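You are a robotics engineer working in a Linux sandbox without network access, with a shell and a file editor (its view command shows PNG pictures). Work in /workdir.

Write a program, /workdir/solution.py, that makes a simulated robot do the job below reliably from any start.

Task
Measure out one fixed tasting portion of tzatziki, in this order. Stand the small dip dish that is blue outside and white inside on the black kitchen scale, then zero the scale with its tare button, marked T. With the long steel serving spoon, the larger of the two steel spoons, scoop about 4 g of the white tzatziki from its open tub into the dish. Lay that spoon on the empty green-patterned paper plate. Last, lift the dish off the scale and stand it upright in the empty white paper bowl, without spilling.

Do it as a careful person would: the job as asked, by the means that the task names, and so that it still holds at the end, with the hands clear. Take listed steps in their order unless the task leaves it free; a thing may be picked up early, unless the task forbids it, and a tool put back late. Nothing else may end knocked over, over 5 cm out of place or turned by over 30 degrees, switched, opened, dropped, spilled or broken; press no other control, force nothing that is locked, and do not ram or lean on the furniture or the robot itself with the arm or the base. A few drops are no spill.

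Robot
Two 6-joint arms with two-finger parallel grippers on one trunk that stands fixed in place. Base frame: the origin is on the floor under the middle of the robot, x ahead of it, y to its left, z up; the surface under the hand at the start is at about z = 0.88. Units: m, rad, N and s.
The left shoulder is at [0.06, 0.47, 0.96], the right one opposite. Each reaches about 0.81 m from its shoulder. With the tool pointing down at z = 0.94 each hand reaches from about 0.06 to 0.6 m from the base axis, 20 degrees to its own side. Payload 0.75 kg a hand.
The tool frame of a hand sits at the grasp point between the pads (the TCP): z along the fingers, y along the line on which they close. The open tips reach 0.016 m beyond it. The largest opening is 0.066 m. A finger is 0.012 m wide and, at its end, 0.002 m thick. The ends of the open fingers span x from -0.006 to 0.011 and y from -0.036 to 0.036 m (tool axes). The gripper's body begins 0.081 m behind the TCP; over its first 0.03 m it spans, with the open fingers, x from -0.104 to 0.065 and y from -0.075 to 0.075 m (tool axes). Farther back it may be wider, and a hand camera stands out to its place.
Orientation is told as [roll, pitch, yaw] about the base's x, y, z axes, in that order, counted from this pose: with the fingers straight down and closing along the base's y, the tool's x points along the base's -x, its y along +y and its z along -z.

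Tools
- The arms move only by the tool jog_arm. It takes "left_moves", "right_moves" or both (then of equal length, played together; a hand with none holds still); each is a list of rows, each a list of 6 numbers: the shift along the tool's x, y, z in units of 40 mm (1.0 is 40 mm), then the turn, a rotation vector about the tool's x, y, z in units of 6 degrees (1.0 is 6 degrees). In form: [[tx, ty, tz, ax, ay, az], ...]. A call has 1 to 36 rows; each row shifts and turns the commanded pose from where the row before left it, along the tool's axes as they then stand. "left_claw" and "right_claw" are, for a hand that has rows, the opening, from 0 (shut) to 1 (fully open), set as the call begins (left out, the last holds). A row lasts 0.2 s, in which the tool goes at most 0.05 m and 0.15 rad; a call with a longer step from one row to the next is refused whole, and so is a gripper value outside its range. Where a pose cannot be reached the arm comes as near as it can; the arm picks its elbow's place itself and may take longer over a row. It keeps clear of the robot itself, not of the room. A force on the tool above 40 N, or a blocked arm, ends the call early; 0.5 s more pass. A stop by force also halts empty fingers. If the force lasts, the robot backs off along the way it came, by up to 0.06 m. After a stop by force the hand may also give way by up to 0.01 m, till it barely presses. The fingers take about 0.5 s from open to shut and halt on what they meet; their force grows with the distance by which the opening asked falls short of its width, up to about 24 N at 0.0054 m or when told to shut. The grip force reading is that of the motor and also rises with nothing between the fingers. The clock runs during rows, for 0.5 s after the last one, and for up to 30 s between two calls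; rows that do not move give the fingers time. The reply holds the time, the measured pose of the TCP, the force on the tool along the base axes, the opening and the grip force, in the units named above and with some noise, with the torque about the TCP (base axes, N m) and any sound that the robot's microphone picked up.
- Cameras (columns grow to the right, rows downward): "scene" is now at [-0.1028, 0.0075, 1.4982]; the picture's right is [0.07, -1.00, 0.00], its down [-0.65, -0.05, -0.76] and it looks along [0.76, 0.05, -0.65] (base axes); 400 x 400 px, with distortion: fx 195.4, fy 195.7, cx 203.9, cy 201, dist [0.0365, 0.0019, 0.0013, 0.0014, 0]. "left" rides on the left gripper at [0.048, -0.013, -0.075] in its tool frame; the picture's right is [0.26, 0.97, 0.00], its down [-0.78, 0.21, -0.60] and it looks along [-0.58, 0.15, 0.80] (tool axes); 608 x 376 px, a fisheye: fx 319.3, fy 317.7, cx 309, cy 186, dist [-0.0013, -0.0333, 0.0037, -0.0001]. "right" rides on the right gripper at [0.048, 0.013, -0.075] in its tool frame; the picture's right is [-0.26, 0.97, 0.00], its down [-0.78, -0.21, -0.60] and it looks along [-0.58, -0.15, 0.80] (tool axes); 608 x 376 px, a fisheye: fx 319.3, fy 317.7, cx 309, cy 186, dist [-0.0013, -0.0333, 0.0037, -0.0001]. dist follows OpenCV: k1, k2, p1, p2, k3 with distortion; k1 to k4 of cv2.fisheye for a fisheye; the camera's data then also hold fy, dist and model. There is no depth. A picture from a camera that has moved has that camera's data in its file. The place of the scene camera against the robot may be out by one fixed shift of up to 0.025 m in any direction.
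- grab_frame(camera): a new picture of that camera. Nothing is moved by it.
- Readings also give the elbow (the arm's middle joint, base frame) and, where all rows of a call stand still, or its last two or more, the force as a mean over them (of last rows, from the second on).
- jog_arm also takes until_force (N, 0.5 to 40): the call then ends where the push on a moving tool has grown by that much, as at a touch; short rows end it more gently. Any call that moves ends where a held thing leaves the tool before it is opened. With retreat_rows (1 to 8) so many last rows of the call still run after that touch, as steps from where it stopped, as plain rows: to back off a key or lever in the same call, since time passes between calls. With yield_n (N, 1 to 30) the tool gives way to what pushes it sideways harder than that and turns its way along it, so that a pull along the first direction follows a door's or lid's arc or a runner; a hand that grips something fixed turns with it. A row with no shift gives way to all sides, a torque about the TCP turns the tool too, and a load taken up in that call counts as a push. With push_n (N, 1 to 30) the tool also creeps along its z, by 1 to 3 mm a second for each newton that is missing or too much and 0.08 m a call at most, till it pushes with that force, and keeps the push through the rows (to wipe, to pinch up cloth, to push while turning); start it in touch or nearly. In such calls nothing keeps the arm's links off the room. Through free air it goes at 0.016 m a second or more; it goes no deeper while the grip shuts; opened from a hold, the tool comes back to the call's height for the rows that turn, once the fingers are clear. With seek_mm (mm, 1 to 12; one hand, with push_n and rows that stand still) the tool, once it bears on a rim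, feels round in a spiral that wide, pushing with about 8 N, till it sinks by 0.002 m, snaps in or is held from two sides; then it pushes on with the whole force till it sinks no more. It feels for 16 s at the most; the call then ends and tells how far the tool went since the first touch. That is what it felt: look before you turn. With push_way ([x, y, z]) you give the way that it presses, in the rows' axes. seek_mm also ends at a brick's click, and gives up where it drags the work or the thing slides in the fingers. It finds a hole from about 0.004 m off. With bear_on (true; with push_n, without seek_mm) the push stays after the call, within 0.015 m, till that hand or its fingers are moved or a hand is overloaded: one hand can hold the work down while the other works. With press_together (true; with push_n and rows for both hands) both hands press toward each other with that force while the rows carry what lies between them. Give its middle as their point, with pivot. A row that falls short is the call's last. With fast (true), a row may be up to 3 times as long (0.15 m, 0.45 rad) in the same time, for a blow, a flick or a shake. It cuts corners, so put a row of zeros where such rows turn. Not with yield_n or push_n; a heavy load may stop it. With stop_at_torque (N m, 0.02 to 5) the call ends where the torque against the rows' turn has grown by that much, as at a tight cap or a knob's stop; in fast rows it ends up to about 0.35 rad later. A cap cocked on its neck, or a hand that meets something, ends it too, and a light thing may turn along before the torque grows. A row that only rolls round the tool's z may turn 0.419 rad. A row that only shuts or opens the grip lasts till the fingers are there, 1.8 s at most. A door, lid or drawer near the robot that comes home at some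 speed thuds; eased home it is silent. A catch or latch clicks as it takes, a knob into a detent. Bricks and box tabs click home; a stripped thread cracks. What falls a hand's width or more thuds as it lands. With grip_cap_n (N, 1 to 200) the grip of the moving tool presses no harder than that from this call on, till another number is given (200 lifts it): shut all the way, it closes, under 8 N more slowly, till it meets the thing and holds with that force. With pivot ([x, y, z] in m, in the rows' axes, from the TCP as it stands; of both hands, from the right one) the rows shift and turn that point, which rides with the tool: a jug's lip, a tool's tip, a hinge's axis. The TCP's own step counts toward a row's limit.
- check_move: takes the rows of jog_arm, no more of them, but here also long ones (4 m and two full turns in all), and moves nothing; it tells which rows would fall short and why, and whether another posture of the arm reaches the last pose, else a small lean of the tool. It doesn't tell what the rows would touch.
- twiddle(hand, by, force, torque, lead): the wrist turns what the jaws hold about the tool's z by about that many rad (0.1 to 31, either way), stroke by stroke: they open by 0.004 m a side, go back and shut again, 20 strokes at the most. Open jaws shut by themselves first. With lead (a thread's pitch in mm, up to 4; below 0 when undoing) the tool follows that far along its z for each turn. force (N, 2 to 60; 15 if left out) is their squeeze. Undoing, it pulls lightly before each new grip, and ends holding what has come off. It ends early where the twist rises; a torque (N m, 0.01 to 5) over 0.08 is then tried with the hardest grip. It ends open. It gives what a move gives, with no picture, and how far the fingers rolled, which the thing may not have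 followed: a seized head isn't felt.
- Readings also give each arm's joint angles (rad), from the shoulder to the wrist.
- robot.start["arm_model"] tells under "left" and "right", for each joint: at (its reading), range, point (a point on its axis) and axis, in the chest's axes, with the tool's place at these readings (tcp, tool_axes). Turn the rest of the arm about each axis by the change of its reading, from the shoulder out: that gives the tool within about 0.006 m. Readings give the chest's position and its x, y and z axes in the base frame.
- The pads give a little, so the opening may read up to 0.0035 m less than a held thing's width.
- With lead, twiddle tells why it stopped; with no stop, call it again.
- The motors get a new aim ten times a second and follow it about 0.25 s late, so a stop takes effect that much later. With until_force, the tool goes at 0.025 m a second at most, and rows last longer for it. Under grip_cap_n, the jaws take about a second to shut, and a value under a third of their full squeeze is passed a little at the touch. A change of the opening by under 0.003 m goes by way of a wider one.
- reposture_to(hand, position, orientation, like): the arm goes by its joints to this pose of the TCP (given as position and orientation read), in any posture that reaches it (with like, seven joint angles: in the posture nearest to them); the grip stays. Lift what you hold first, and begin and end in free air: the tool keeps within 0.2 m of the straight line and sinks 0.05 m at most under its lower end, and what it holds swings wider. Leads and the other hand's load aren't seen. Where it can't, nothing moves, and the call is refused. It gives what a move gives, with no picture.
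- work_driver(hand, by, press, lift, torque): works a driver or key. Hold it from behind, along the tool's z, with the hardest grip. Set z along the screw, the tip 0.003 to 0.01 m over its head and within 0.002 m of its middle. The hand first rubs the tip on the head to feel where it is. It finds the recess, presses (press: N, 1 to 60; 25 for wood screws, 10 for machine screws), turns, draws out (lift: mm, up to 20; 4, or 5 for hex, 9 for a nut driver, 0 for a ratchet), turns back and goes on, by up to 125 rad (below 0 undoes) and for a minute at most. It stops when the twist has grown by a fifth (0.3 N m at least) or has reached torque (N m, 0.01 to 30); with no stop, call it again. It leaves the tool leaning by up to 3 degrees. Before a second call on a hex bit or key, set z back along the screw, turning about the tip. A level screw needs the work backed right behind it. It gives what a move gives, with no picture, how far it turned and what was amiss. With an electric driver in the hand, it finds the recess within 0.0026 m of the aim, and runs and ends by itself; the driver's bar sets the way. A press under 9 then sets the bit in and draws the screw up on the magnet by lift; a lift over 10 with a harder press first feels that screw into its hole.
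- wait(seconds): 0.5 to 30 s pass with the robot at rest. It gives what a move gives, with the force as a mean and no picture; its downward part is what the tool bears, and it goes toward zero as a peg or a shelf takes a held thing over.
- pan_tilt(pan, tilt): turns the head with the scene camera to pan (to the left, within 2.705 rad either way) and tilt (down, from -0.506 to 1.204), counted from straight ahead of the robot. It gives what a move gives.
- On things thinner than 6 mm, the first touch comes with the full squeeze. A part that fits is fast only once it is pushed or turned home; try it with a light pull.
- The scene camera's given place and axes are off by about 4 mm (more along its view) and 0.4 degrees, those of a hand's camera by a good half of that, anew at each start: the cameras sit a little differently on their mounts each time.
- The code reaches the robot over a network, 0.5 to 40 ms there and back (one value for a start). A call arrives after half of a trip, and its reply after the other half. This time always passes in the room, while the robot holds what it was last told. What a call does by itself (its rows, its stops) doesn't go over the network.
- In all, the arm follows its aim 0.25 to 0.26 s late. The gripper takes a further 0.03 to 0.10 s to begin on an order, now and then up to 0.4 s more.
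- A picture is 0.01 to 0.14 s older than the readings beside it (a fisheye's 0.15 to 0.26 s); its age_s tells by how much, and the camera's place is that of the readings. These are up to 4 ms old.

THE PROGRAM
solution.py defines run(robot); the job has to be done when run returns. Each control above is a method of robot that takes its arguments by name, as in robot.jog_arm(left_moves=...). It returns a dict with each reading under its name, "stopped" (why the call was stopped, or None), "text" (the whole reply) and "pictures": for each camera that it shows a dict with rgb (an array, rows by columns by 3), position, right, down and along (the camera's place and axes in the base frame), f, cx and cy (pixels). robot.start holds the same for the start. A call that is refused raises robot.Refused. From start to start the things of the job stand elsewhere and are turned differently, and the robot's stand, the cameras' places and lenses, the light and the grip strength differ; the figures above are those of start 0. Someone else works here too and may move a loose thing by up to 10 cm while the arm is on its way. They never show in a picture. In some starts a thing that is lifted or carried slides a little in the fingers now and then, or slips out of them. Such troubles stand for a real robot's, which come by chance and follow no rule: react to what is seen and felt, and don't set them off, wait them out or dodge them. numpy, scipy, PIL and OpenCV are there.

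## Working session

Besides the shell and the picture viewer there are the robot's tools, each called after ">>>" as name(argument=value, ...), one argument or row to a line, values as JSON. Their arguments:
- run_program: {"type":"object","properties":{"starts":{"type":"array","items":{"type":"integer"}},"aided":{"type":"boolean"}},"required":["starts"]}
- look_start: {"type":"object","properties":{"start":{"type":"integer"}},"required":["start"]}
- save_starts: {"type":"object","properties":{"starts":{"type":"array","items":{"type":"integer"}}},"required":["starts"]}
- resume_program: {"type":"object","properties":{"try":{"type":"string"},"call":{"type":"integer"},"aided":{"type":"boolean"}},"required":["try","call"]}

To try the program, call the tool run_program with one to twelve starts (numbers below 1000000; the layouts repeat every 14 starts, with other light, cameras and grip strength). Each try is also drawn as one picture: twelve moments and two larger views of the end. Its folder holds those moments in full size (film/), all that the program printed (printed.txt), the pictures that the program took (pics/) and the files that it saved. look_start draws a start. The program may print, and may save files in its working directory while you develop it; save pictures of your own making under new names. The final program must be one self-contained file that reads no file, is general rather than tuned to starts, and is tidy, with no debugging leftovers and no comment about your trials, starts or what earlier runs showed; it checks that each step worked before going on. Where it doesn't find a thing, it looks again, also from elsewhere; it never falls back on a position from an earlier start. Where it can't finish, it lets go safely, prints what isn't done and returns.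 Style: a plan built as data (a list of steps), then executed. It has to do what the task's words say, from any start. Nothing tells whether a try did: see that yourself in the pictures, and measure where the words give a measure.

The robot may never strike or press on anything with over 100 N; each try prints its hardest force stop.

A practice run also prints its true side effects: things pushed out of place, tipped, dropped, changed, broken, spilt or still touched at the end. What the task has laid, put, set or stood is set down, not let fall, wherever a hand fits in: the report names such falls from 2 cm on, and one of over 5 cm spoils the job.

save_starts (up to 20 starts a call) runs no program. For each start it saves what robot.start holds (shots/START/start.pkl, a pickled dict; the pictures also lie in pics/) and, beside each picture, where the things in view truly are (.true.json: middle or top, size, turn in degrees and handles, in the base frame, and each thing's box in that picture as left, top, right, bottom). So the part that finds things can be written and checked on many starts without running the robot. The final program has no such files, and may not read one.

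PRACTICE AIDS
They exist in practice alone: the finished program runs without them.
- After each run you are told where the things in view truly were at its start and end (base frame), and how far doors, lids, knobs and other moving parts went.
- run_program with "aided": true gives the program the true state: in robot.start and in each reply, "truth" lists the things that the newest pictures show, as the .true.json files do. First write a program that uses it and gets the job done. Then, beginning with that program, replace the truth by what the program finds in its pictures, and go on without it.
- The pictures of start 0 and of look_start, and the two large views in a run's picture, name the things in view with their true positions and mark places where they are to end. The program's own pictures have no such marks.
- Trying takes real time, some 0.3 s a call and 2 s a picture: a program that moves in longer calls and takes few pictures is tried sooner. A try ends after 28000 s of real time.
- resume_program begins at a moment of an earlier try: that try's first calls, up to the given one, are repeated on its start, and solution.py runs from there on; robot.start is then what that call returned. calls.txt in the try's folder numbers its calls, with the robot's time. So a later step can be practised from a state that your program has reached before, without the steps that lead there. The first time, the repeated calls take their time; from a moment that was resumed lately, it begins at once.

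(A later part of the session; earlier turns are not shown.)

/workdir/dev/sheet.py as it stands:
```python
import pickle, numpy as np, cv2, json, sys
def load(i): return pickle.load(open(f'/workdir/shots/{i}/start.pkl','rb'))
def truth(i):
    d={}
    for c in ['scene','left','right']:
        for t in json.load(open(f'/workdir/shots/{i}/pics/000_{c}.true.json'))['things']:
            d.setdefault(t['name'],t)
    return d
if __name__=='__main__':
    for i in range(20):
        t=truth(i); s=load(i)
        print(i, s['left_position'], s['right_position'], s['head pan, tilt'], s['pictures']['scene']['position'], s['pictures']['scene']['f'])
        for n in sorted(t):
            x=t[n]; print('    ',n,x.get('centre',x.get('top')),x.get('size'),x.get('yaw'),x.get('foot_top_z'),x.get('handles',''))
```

View /workdir/view/h0.png

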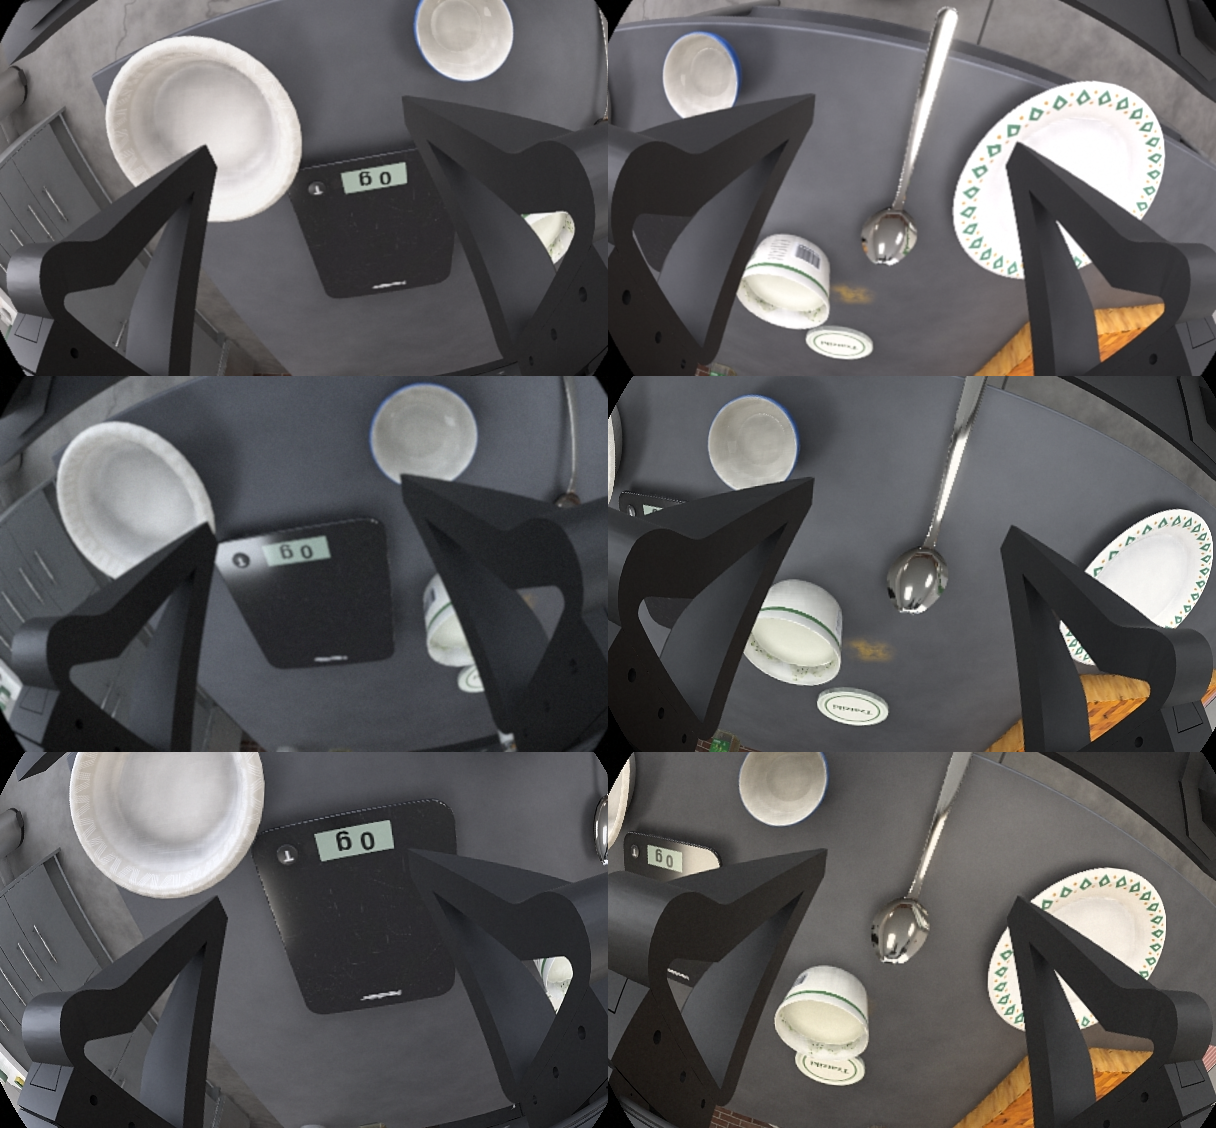

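View /workdir/view/h3.png

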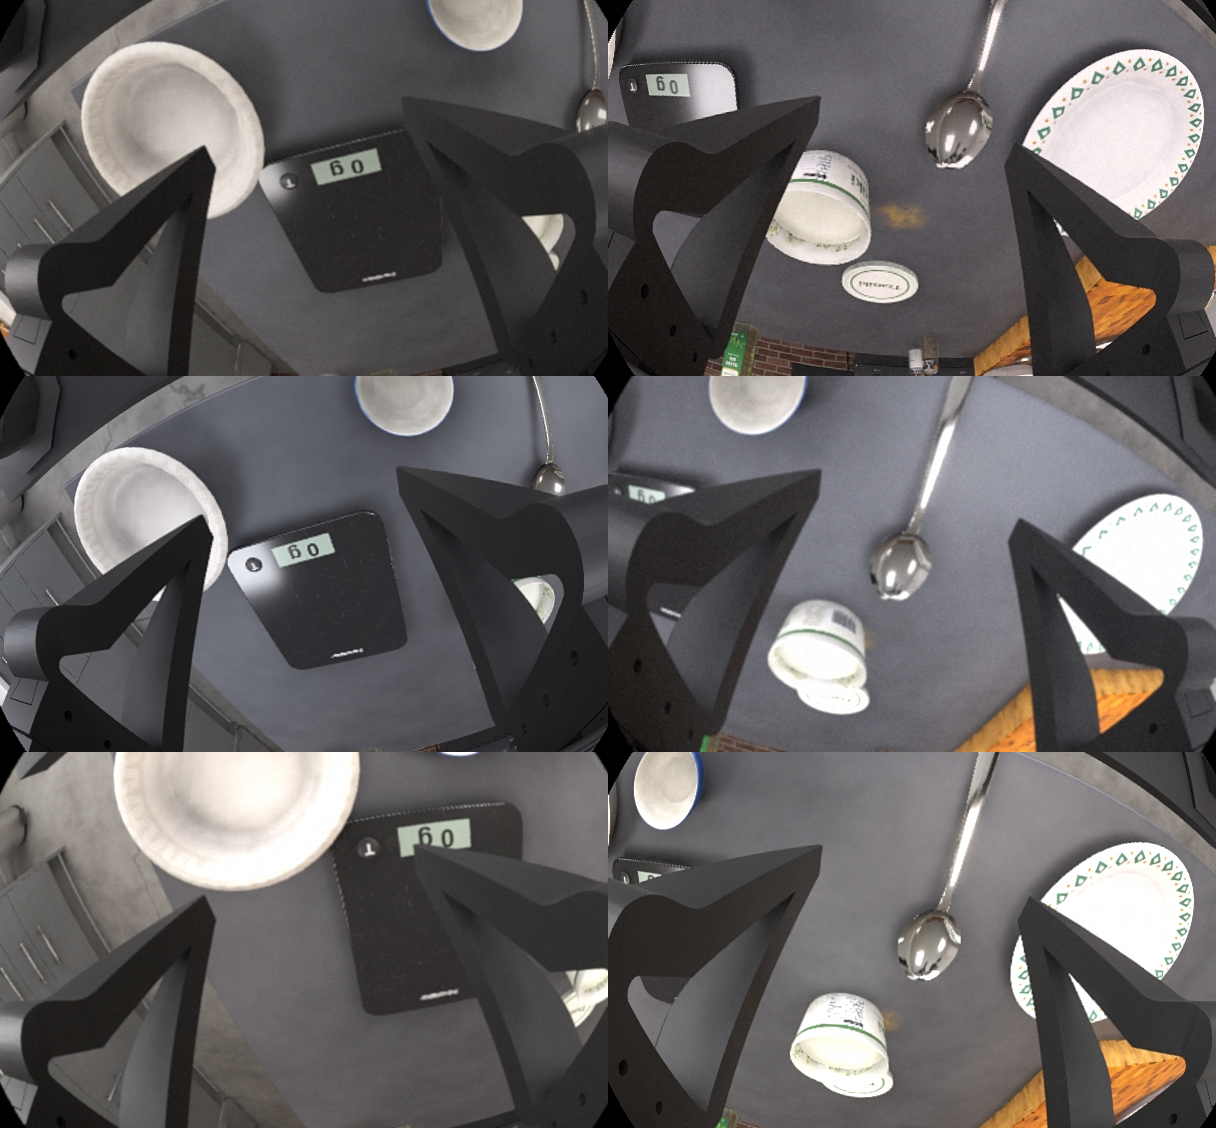

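View /workdir/view/h9.png

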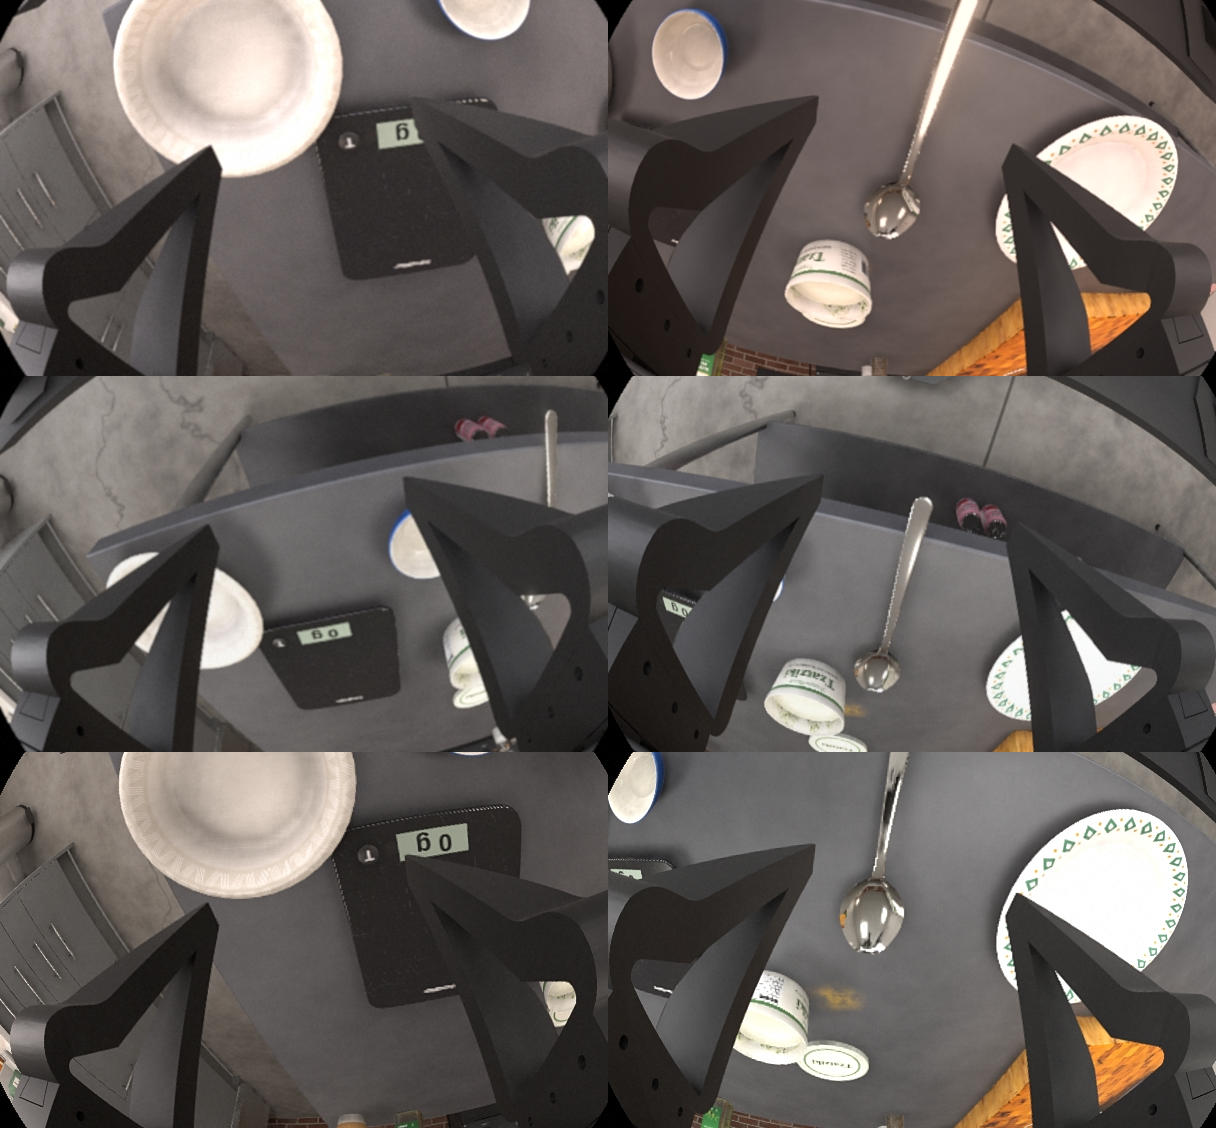

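```bash
cd /workdir; cat > dev/lib0.py <<'E'
import pickle, time
import numpy as np, cv2
from scipy.spatial.transform import Rotation as Rot
R0=np.diag([-1.,1,-1])
def rot(rpy): return Rot.from_euler('xyz',rpy).as_matrix()@R0
def ypr(yaw=0,lean=0,roll=0):
    # lean>0: fingers point forward
    return Rot.from_euler('ZYX',np.radians([yaw,-lean,roll])).as_matrix()@R0
def pose(r,h): return np.array(r[h+'_position'],float),rot(r[h+'_orientation'])
def rows_between(p0,Ra,p1,Rb,step=0.03,turn=0.12,n=None):
    rv=Rot.from_matrix(Ra.T@Rb).as_rotvec()
    if n is None: n=max(1,int(np.ceil(max(np.linalg.norm(p1-p0)/step,np.linalg.norm(rv)/turn))))
    rows=[];R=Ra
    for i in range(n):
        rows.append([float(v) for v in list(R.T@(p1-p0)/n/0.04)+list(np.degrees(rv/n)/6)])
        R=R@Rot.from_rotvec(rv/n).as_matrix()
    return rows
LOG=[]
def keep(tag,r):
    d={k:v for k,v in r.items() if k!='pictures'}
    d['tag']=tag
    d['pictures']={c:dict(p) for c,p in r.get('pictures',{}).items()}
    LOG.append(d)
def dump(): pickle.dump(LOG,open('log.pkl','wb'))
E
cat > dev/e1.py <<'E'
def run(robot):
    r=robot.start
    print(r.get('truth'))
    print([m for m in dir(robot) if not m.startswith('_')])
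    Z=[0]*6
    def show(tag,r):
        print(tag,r['time'],r['right_position'],r['right_orientation'],r['right_wrist_force'],list(r.get('pictures',{}).keys()),r['stopped'],round(time.time()-t0,1))
    t0=time.time()
    for i in range(3):
        r=robot.jog_arm(right_moves=[Z]*2); show('still',r)
    print(r['text'])
    print(r.keys())
    r=robot.jog_arm(right_moves=[[-0.5,0,0,0,0,0]]*5); show('fwd .1',r)
    r=robot.wait(seconds=1); show('wait',r)
    r=robot.jog_arm(right_moves=[Z]*2); show('still',r)
    r=robot.jog_arm(right_moves=[[0,0,0.5,0,0,0]]*2); show('down .04',r)
    r=robot.jog_arm(right_moves=[[0,0,-0.5,0,0,0]]*2); show('up .04',r)
    for i in range(5):
        r=robot.jog_arm(right_moves=[[0,0,-0.05,0,0,0]]); show('up .002',r)
    for i in range(5):
        r=robot.jog_arm(right_moves=[[0,0,0.05,0,0,0]]); show('down .002',r)
    r=robot.jog_arm(right_moves=[[0.5,0,0,0,0,0]]*5); show('back .1',r)
    r=robot.grab_frame(camera='right'); print(r['text']); print(r.keys())
    r=robot.check_move(right_moves=[[-20,0,0,0,0,0]]); print(r)
    r=robot.pan_tilt(pan=0,tilt=0.9); show('pt',r)
E
cat dev/lib0.py dev/e1.py > solution.py
```

```text
(no output)
```

>>> run_program(
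  starts=[0],
  aided=true,
)

```text
start 0: the program ran to its end; ended at 19 s after 22 calls; force stops 0; side effects: none; picture: runs/002_start0/film.png
truly, at the start (base frame, m): dip dish middle [0.316, -0.06, 0.895], turned 111.0 degrees; kitchen scale pan top [0.548, -0.15, 0.898], turned -90.0 degrees; kitchen scale tare button middle [0.444, -0.205, 0.899], slid to -0.0 (shut 0.0, open 0.002); serving spoon middle [0.365, 0.133, 0.89], turned 0.0 degrees; tzatziki tub middle [0.544, 0.027, 0.914], turned -4.0 degrees; paper plate middle [0.368, 0.309, 0.891], turned 1.0 degrees; paper bowl middle [0.36, -0.29, 0.901], turned -90.0 degrees; kitchen scale middle [0.53, -0.15, 0.889], turned -90.0 degrees
truly, at the end (base frame, m): dip dish middle [0.316, -0.06, 0.895], turned 111.0 degrees; kitchen scale pan top [0.548, -0.15, 0.898], turned -90.0 degrees; kitchen scale tare button middle [0.444, -0.205, 0.899], slid to -0.0 (shut 0.0, open 0.002); serving spoon middle [0.365, 0.133, 0.89], turned 0.0 degrees; tzatziki tub middle [0.544, 0.027, 0.914], turned -4.0 degrees; paper plate middle [0.368, 0.309, 0.891], turned 1.0 degrees; paper bowl middle [0.36, -0.29, 0.901], turned -90.0 degrees; kitchen scale middle [0.53, -0.15, 0.889], turned -90.0 degrees
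truly, parts that move: kitchen scale tare button slides from 0 (shut) to 2 (open) mm: -0 at the start, -0 to -0 on the way, -0 at the end
2 10.9 [0.4091, -0.1714, 1.0704] [0.0, 0.002, 0.0] [-15.8, -12.3, -9.5] [] None 14.9
up .002 11.6 [0.4091, -0.1715, 1.0722] [0.0, 0.002, 0.0] [-16.4, -12.5, -10.8] [] None 16.5
up .002 12.4 [0.4099, -0.1711, 1.0746] [0.0, 0.002, -0.001] [-16.4, -13.3, -9.8] [] None 17.5
down .002 13.1 [0.4099, -0.1711, 1.0741] [0.0, 0.002, -0.001] [3.0, 3.0, 5.7] [] None 18.1
down .002 13.8 [0.4106, -0.1711, 1.0707] [-0.002, 0.004, -0.001] [4.1, 3.4, 8.2] [] None 18.8
down .002 14.6 [0.4107, -0.1707, 1.0696] [0.0, 0.002, -0.001] [2.4, 2.2, 6.8] [] None 19.9
down .002 15.3 [0.4107, -0.1707, 1.0652] [-0.004, 0.005, -0.002] [5.2, 3.7, 6.5] [] None 21.0
down .002 16.1 [0.4108, -0.1708, 1.0619] [-0.005, 0.007, -0.002] [7.3, 5.9, 6.8] [] None 21.9
back .1 17.6 [0.3137, -0.17, 1.0544] [-0.025, 0.019, 0.0] [12.0, 13.2, 6.3] [] None 24.4
taken
dict_keys(['stopped', 'text', 'taken', 'truth', 'pictures'])
{'stopped': None, 'text': 'right hand would fall short: row 1 (row 1: the arm is stretched; short by 0.62 m and 0.0 rad; no clear posture reaches the last pose from here)', 'right hand would fall short': 'row 1 (row 1: the arm is stretched; short by 0.62 m and 0.0 rad; no clear posture reaches the last pose from here)', 'truth': [{'name': 'dip dish', 'centre': [0.316, -0.06, 0.895], 'size': [0.085, 0.083, 0.03], 'yaw': 111.0, 'tilt': 0, 'foot_top_z': [0.88, 0.91]}, {'name': 'kitchen scale pan', 'top': [0.548, -0.15, 0.898], 'size': [0.146, 0.14], 'yaw': -90.0}, {'name': 'kitchen scale tare button', 'centre': [0.444, -0.205, 0.899], 'handles': [[0.444, -0.205, 0.901]], 'moves': 'slides', 'axis': [0.0, 0.0, -1.0], 'now': -0.0, 'shut_open': [0.0, 0.002]}, {'name':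 'serving spoon', 'centre': [0.365, 0.133, 0.89], 'size': [0.268, 0.057, 0.021], 'yaw': 0.0, 'tilt': 0, 'foot_top_z': [0.879, 0.902], 'handles': [[0.327, 0.133, 0.89]]}, {'name': 'tzatziki tub', 'centre': [0.544, 0.027, 0.914], 'size': [0.11, 0.11, 0.067], 'yaw': -4.0, 'tilt': 0, 'foot_top_z': [0.88, 0.947]}, {'name': 'paper plate', 'centre': [0.368, 0.309, 0.891], 'size': [0.256, 0.256, 0.023], 'yaw': 1.0, 'tilt': 0, 'foot_top_z': [0.88, 0.903]}, {'name': 'paper bowl', 'centre': [0.36, -0.29, 0.901], 'size': [0.179, 0.179, 0.042], 'yaw': -90.0, 'tilt': 0, 'foot_top_z': [0.88, 0.922]}, {'name': 'kitchen scale', 'centre': [0.53, -0.15, 0.889], 'size': [0.17, 0.22, 0.018], 'yaw': -90.0, 'tilt': 0, 'foot_top_z': [0.88, 0.898]}], 'pictures': {}}
pt 18.8 [0.3132, -0.1702, 1.0542] [-0.025, 0.021, 0.0] [11.8, 13.3, 5.1] [] None 27.4
```

```bash
cd /workdir; ls -R runs/002_start0 | head -40; cut -c1-400 runs/002_start0/printed.txt; cat runs/002_start0/calls.txt | cut -c1-200
```

```text
runs/002_start0:
calls.txt
film
film.png
pics
printed.txt
solution.py

runs/002_start0/film:
00_0s.png
01_0s.png
02_6s.png
03_6s.png
04_6s.png
05_11s.png
06_11s.png
07_16s.png
08_16s.png
09_16s.png
10_19s.png
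11_19s.png

runs/002_start0/pics:
000_left.json
000_left.png
000_right.json
000_right.png
000_scene.json
000_scene.png
023_right.json
023_right.png
[{'name': 'dip dish', 'centre': [0.316, -0.06, 0.895], 'size': [0.085, 0.083, 0.03], 'yaw': 111.0, 'tilt': 0, 'foot_top_z': [0.88, 0.91]}, {'name': 'kitchen scale pan', 'top': [0.548, -0.15, 0.898], 'size': [0.146, 0.14], 'yaw': -90.0}, {'name': 'kitchen scale tare button', 'centre': [0.444, -0.205, 0.899], 'handles': [[0.444, -0.205, 0.901]], 'moves': 'slides', 'axis': [0.0, 0.0, -1.0], 'now': -0
['Refused', 'start']
still 1.0 [0.3108, -0.1702, 1.0617] [-0.007, 0.005, 0.002] [3.5, 4.5, 5.5] [] None 1.4
still 1.9 [0.3108, -0.1703, 1.0616] [-0.007, 0.005, 0.002] [4.1, 4.3, 5.1] [] None 2.6
still 2.8 [0.3108, -0.1703, 1.0615] [-0.007, 0.005, 0.002] [3.9, 3.5, 4.0] [] None 3.8
time: 2.8
left_position: [0.2716, 0.1018, 1.0605]
left_orientation: [0.011, 0.009, -0.002]
left_wrist_force: [-2.0, 3.3, -1.7]
left_mean force: [-2.07, 3.8, -1.96]
left_torque: [-0.09, -0.06, 0.03]
left_width: 0.066
left_finger_force: 0.0
left_joint angles: [1.047, 0.237, 0.0, 1.26, 0.003, 1.66, 1.045]
left_elbow: [0.124, 0.3591, 1.2381]
right_position: [0.3108, -0.1703, 1.0615]
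right_orientation: [-0.007, 0.005, 0.002]
right_wrist_force: [3.9, 3.5, 4.0]
right_mean force: [3.91, 4.53, 4.36]
right_torque: [-0.29, 0.24, 0.01]
right_width: 0.066
right_finger_force: 0.0
right_joint angles: [0.874, 0.112, 0.0, 1.426, 0.0, 1.613, 0.873]
right_elbow: [0.119, -0.3989, 1.2511]
right joints allow a turn about the tool's z of: [2.094, -3.84]
chest position: [0.0, 0.0001, 0.96]
chest axes: [[1.0, 0.0, 0.0], [0.0, 1.0, 0.0], [0.0, 0.0, 1.0]]
head pan, tilt: [0.072, 0.71]
dict_keys(['stopped', 'text', 'time', 'left_position', 'left_orientation', 'left_wrist_force', 'left_mean force', 'left_torque', 'left_width', 'left_finger_force', 'left_joint angles', 'left_elbow', 'right_position', 'right_orientation', 'right_wrist_force', 'right_mean force', 'right_torque', 'right_width', 'right_finger_force', 'right_joint angles', 'right_elbow', "right joints allow a turn abou
fwd .1 4.4 [0.4091, -0.1705, 1.0636] [0.001, -0.002, 0.0] [-14.6, -12.3, -8.8] [] None 5.6
wait 5.9 [0.4101, -0.1702, 1.0642] [0.001, -0.002, 0.0] [-15.3, -11.8, -7.9] [] None 7.6
still 6.8 [0.4102, -0.1702, 1.0643] [0.001, -0.002, 0.0] [-12.2, -10.1, -6.8] [] None 9.5
down .04 7.8 [0.4118, -0.1694, 1.024] [-0.003, 0.005, 0.0] [5.1, 4.6, 6.3] [] None 10.7
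up .04 8.7 [0.4094, -0.1711, 1.0624] [-0.001, 0.004, 0.0] [-13.0, -11.9, -8.6] [] None 12.0
up .002 9.4 [0.4091, -0.171, 1.0656] [-0.002, 0.002, 0.0] [-15.3, -12.6, -9.5] [] None 12.9
up .002 10.2 [0.4092, -0.1713, 1.0688] [0.0, 0.002, 0.0] [-14.8, -11.5, -9.4] [] None 14.0
up .002 10.9 [0.4091, -0.1714, 1.0704] [0.0, 0.002, 0.0] [-15.8, -12.3, -9.5] [] None 14.9
up .002 11.6 [0.4091, -0.1715, 1.0722] [0.0, 0.002, 0.0] [-16.4, -12.5, -10.8] [] None 16.5
up .002 12.4 [0.4099, -0.1711, 1.0746] [0.0, 0.002, -0.001] [-16.4, -13.3, -9.8] [] None 17.5
down .002 13.1 [0.4099, -0.1711, 1.0741] [0.0, 0.002, -0.001] [3.0, 3.0, 5.7] [] None 18.1
down .002 13.8 [0.4106, -0.1711, 1.0707] [-0.002, 0.004, -0.001] [4.1, 3.4, 8.2] [] None 18.8
down .002 14.6 [0.4107, -0.1707, 1.0696] [0.0, 0.002, -0.001] [2.4, 2.2, 6.8] [] None 19.9
down .002 15.3 [0.4107, -0.1707, 1.0652] [-0.004, 0.005, -0.002] [5.2, 3.7, 6.5] [] None 21.0
down .002 16.1 [0.4108, -0.1708, 1.0619] [-0.005, 0.007, -0.002] [7.3, 5.9, 6.8] [] None 21.9
back .1 17.6 [0.3137, -0.17, 1.0544] [-0.025, 0.019, 0.0] [12.0, 13.2, 6.3] [] None 24.4
taken
dict_keys(['stopped', 'text', 'taken', 'truth', 'pictures'])
{'stopped': None, 'text': 'right hand would fall short: row 1 (row 1: the arm is stretched; short by 0.62 m and 0.0 rad; no clear posture reaches the last pose from here)', 'right hand would fall short': 'row 1 (row 1: the arm is stretched; short by 0.62 m and 0.0 rad; no clear posture reaches the last pose from here)', 'truth': [{'name': 'dip dish', 'centre': [0.316, -0.06, 0.895], 'size': [0.085
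pt 18.8 [0.3132, -0.1702, 1.0542] [-0.025, 0.021, 0.0] [11.8, 13.3, 5.1] [] None 27.4
1 1.0 s jog_arm
2 1.9 s jog_arm
3 2.8 s jog_arm
4 4.4 s jog_arm
5 5.9 s wait
6 6.8 s jog_arm
7 7.8 s jog_arm
8 8.7 s jog_arm
9 9.4 s jog_arm
10 10.2 s jog_arm
11 10.9 s jog_arm
12 11.6 s jog_arm
13 12.4 s jog_arm
14 13.1 s jog_arm
15 13.8 s jog_arm
16 14.6 s jog_arm
17 15.3 s jog_arm
18 16.1 s jog_arm
19 17.6 s jog_arm
20 17.6 s grab_frame
21 17.6 s check_move
22 18.8 s pan_tilt
```

```bash
cd /workdir; cat > dev/geo.py <<'E'
import numpy as np, cv2
from scipy.spatial.transform import Rotation as Rot
from scipy.optimize import least_squares
def camRp(p):
    R=np.array([p['right'],p['down'],p['along']],float).T
    u,_,v=np.linalg.svd(R); return u@v,np.array(p['position'],float)
def project(p,X,R=None,t=None):
    if R is None: R,t=camRp(p)
    c=(np.asarray(X,float)-t)@R
    k=p['dist']
    if p['model']=='fisheye':
        r=np.hypot(c[...,0],c[...,1])+1e-12; th=np.arctan2(r,c[...,2])
        d=th*(1+k[0]*th**2+k[1]*th**4+k[2]*th**6+k[3]*th**8)
        x,y=c[...,0]/r*d,c[...,1]/r*d
    else:
        a,b=c[...,0]/c[...,2],c[...,1]/c[...,2]; r2=a*a+b*b
        s=1+k[0]*r2+k[1]*r2**2+k[4]*r2**3
        x=a*s+2*k[2]*a*b+k[3]*(r2+2*a*a); y=b*s+k[2]*(r2+2*b*b)+2*k[3]*a*b
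    return np.stack([p['f']*x+p['cx'],p['fy']*y+p['cy']],-1)
def corners(t):
    s=np.array(t['size'])/2
    c=np.array([[i,j,k] for i in(-1,1) for j in(-1,1) for k in(-1,1)])*s
    return c@Rot.from_euler('z',t['yaw'],degrees=True).as_matrix().T+t['centre']
def circle(c,r,z,n=90):
    a=np.linspace(0,2*np.pi,n,endpoint=False)
    return np.stack([c[0]+r*np.cos(a),c[1]+r*np.sin(a),np.full(n,z)],-1)
E
python3 - <<'E'
import sys; sys.path.insert(0,'/workdir/dev')
from sheet import *; from geo import *
np.set_printoptions(precision=2,suppress=True)
for i in [0,1]:
  s=load(i)
  for c in ['left','right']:
    p=s['pictures'][c]
    for t in json.load(open(f'/workdir/shots/{i}/pics/000_{c}.true.json'))['things']:
        if 'box' in t and 'size' in t:
            q=project(p,corners(t)); print(i,c,t['name'],t['box'],np.r_[q.min(0),q.max(0)])
rows=[]
for i in [0,1,2]:
  s=load(i); T=truth(i); ims=[]
  for c in ['right','left']:
    p=s['pictures'][c]; im=p['rgb'].copy()
    for n in ['dip dish','tzatziki tub','paper plate','paper bowl']:
        t=T[n]; q=project(p,circle(t['centre'],t['size'][0]/2,t['foot_top_z'][1]))
        for u in q: cv2.circle(im,tuple(int(round(v)) for v in u),1,(255,0,0),-1)
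    u=project(p,T['kitchen scale tare button']['handles'][0]); cv2.circle(im,tuple(int(round(v)) for v in u),2,(255,0,0),-1)
    ims.append(im)
  rows.append(np.hstack(ims))
cv2.imwrite('view/a.png',np.vstack(rows)[...,::-1])
E
```

```text
0 left dip dish [46, 15, 145, 123] [ 58.35   9.24 170.42 127.72]
0 left serving spoon [254, 7, 355, 265] [258.    -0.88 399.14 263.97]
0 left tzatziki tub [123, 232, 227, 333] [133.64 212.4  244.55 328.83]
0 left paper plate [344, 69, 553, 282] [324.68  39.53 592.78 282.05]
0 left paper bowl [-33, 32, 22, 136] [-51.67  20.93  37.9  179.44]
0 left kitchen scale [23, 204, 100, 282] [ 10.24 136.57 138.93 289.35]
0 right dip dish [403, -35, 527, 91] [373.65 -34.54 515.46 103.69]
0 right serving spoon [518, -89, 651, 141] [562.93 -51.35 606.28 179.18]
0 right tzatziki tub [518, 211, 575, 270] [467.23 168.64 582.73 288.41]
0 right paper plate [611, 38, 652, 148] [599.64 -29.61 675.26 168.13]
0 right paper bowl [103, 28, 302, 223] [ 68.27   9.56 316.53 243.4 ]
0 right kitchen scale [288, 145, 456, 299] [272.5  135.85 452.65 306.56]
1 left dip dish [92, 8, 199, 119] [101.52   1.77 212.52 117.99]
1 left serving spoon [279, -43, 406, 239] [272.81 -60.46 429.13 233.61]
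1 left tzatziki tub [131, 202, 238, 312] [119.78 183.33 242.43 306.53]
1 left paper plate [449, 120, 603, 294] [405.9   77.16 617.09 296.  ]
1 left paper bowl [-33, -16, 44, 140] [-46.24 -25.48  35.63 141.93]
1 left kitchen scale [10, 98, 90, 258] [  7.09  99.2  138.67 269.26]
1 right dip dish [366, 0, 485, 115] [342.9    7.54 463.64 130.42]
1 right serving spoon [477, -105, 628, 144] [512.06 -74.88 566.54 183.64]
1 right tzatziki tub [420, 197, 480, 294] [404.55 169.08 525.74 302.98]
1 right paper plate [636, 103, 653, 183] [604.66 -10.62 689.45 176.18]
1 right paper bowl [51, 26, 223, 205] [ 26.36  25.98 245.38 242.98]
1 right kitchen scale [217, 141, 397, 291] [199.57 139.55 394.69 308.54]
```

View /workdir/view/a.png

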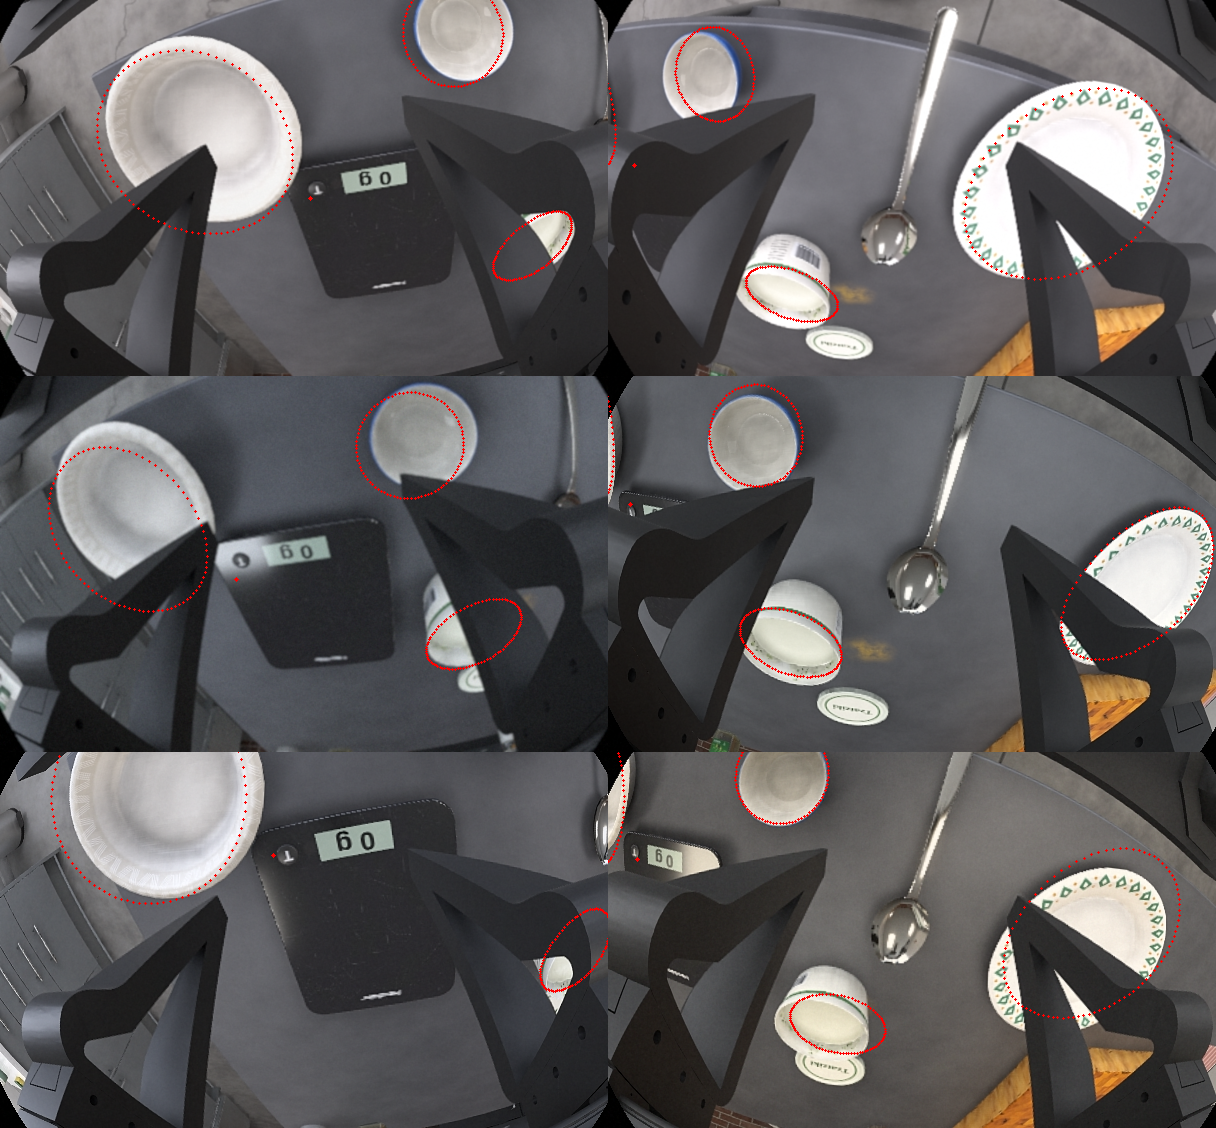

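```bash
cd /workdir; cat >> dev/lib0.py <<'E'
class Bot:
    def __init__(s,robot):
        s.robot=robot; s.r=robot.start
        s.cmd={h:pose(s.r,h) for h in('left','right')}
        for h in s.cmd: s.cmd[h]=(s.cmd[h][0],s.cmd[h][1])
    def go(s,h,p=None,R=None,claw=None,step=0.03,turn=0.12,still=1,**kw):
        p0,Ra=s.cmd[h]
        p=p0 if p is None else np.array(p,float); R=Ra if R is None else R
        rows=rows_between(p0,Ra,p,R,step,turn)+[[0]*6]*still
        while rows:
            a={h+'_moves':rows[:36]}; rows=rows[36:]
            if claw is not None: a[h+'_claw']=claw
            s.r=s.robot.jog_arm(**a,**kw)
            if s.r['stopped']:
                print('STOP',s.r['stopped']); s.cmd[h]=pose(s.r,h); return s.r
        s.cmd[h]=(p,R)
        q,Q=pose(s.r,h)
        print(h,'t',s.r['time'],'to',np.round(p,3),'err mm',np.round((q-p)*1000,1),'deg',np.round(np.degrees(Rot.from_matrix(Q@R.T).as_rotvec()),1),'F',s.r[h+'_wrist_force'],'w',s.r[h+'_width'],s.r[h+'_finger_force'])
        return s.r
    def snap(s,c,tag=''):
        g=s.robot.grab_frame(camera=c)
        d=dict(s.r); d['pictures']=g['pictures']; d['truth']=g.get('truth'); d['cmd']=dict(s.cmd)
        keep(tag,d); return g
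E
cat > dev/e2.py <<'E'
def run(robot):
    b=Bot(robot); T={t['name']:t for t in robot.start['truth']}
    keep('start',robot.start)
    dish=np.array(T['dip dish']['centre']); tub=np.array(T['tzatziki tub']['centre']); sc=np.array(T['kitchen scale']['centre']); sp=np.array(T['serving spoon']['centre']); bowl=np.array(T['paper bowl']['centre'])
    def at(c,dx,dy,z): return np.array([c[0]+dx,c[1]+dy,z])
    b.go('left',[0.25,0.35,1.1],ypr())
    for p,R in [(at(dish,-.04,0,1.05),ypr()),(at(dish,-.04,-.03,0.98),ypr()),(at(dish,0,-.04,0.94),ypr()),(at(dish,0,-.04,0.98),ypr(45)),(at(dish,-.04,0,0.98),ypr(90)),
                (at(sc,-.12,0,1.05),ypr()),(at(sc,-.12,-.05,0.97),ypr()),(at(sc,-.085,-.055,0.93),ypr()),(at(sc,-.1,-.1,1.05),ypr(45)),(at(sc,-.1,-.1,1.02),ypr(45,30)),(at(sc,0,0,1.05),ypr(30,-20)),
                (at(bowl,-.08,0,1.08),ypr()),(at(bowl,-.0,0,1.08),ypr(0,-20)),(at(tub,-.12,-.1,1.05),ypr(40,10)),(at(dish,-.04,0,1.05),ypr())]:
        b.go('right',p,R,still=2); b.snap('right')
    b.go('right',[0.25,-0.38,1.1],ypr())
    b.snap('scene')
    for p,R in [(at(sp,-.05,0,1.1),ypr()),(at(sp,-.05,0,1.0),ypr()),(at(sp,-.1,0,1.0),ypr(0,-20)),(at(sp,-.05,0,0.95),ypr(0,30)),(at(sp,0.05,0.0,0.95),ypr()),(at(sp,0.08,0.08,0.95),ypr(-90,30)),(at(sp,-0.04,0.08,0.95),ypr(-90,30)),
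                (at(sp,0,0,1.05),ypr(-45,10)),(at(tub,-.1,.1,1.05),ypr(-45,10)),(at(tub,-.05,.05,1.02),ypr(-45,0)),(at(tub,-.02,.02,1.0),ypr(-45,-15)),(at(tub,-.1,.1,1.0),ypr(-45,30)),(at(sc,-.1,.12,1.05),ypr(-55,30)),(at(sp,-.05,0,1.1),ypr())]:
        b.go('left',p,R,still=2); b.snap('left')
    dump()
E
cat dev/lib0.py dev/e2.py > solution.py
```

```text
(no output)
```

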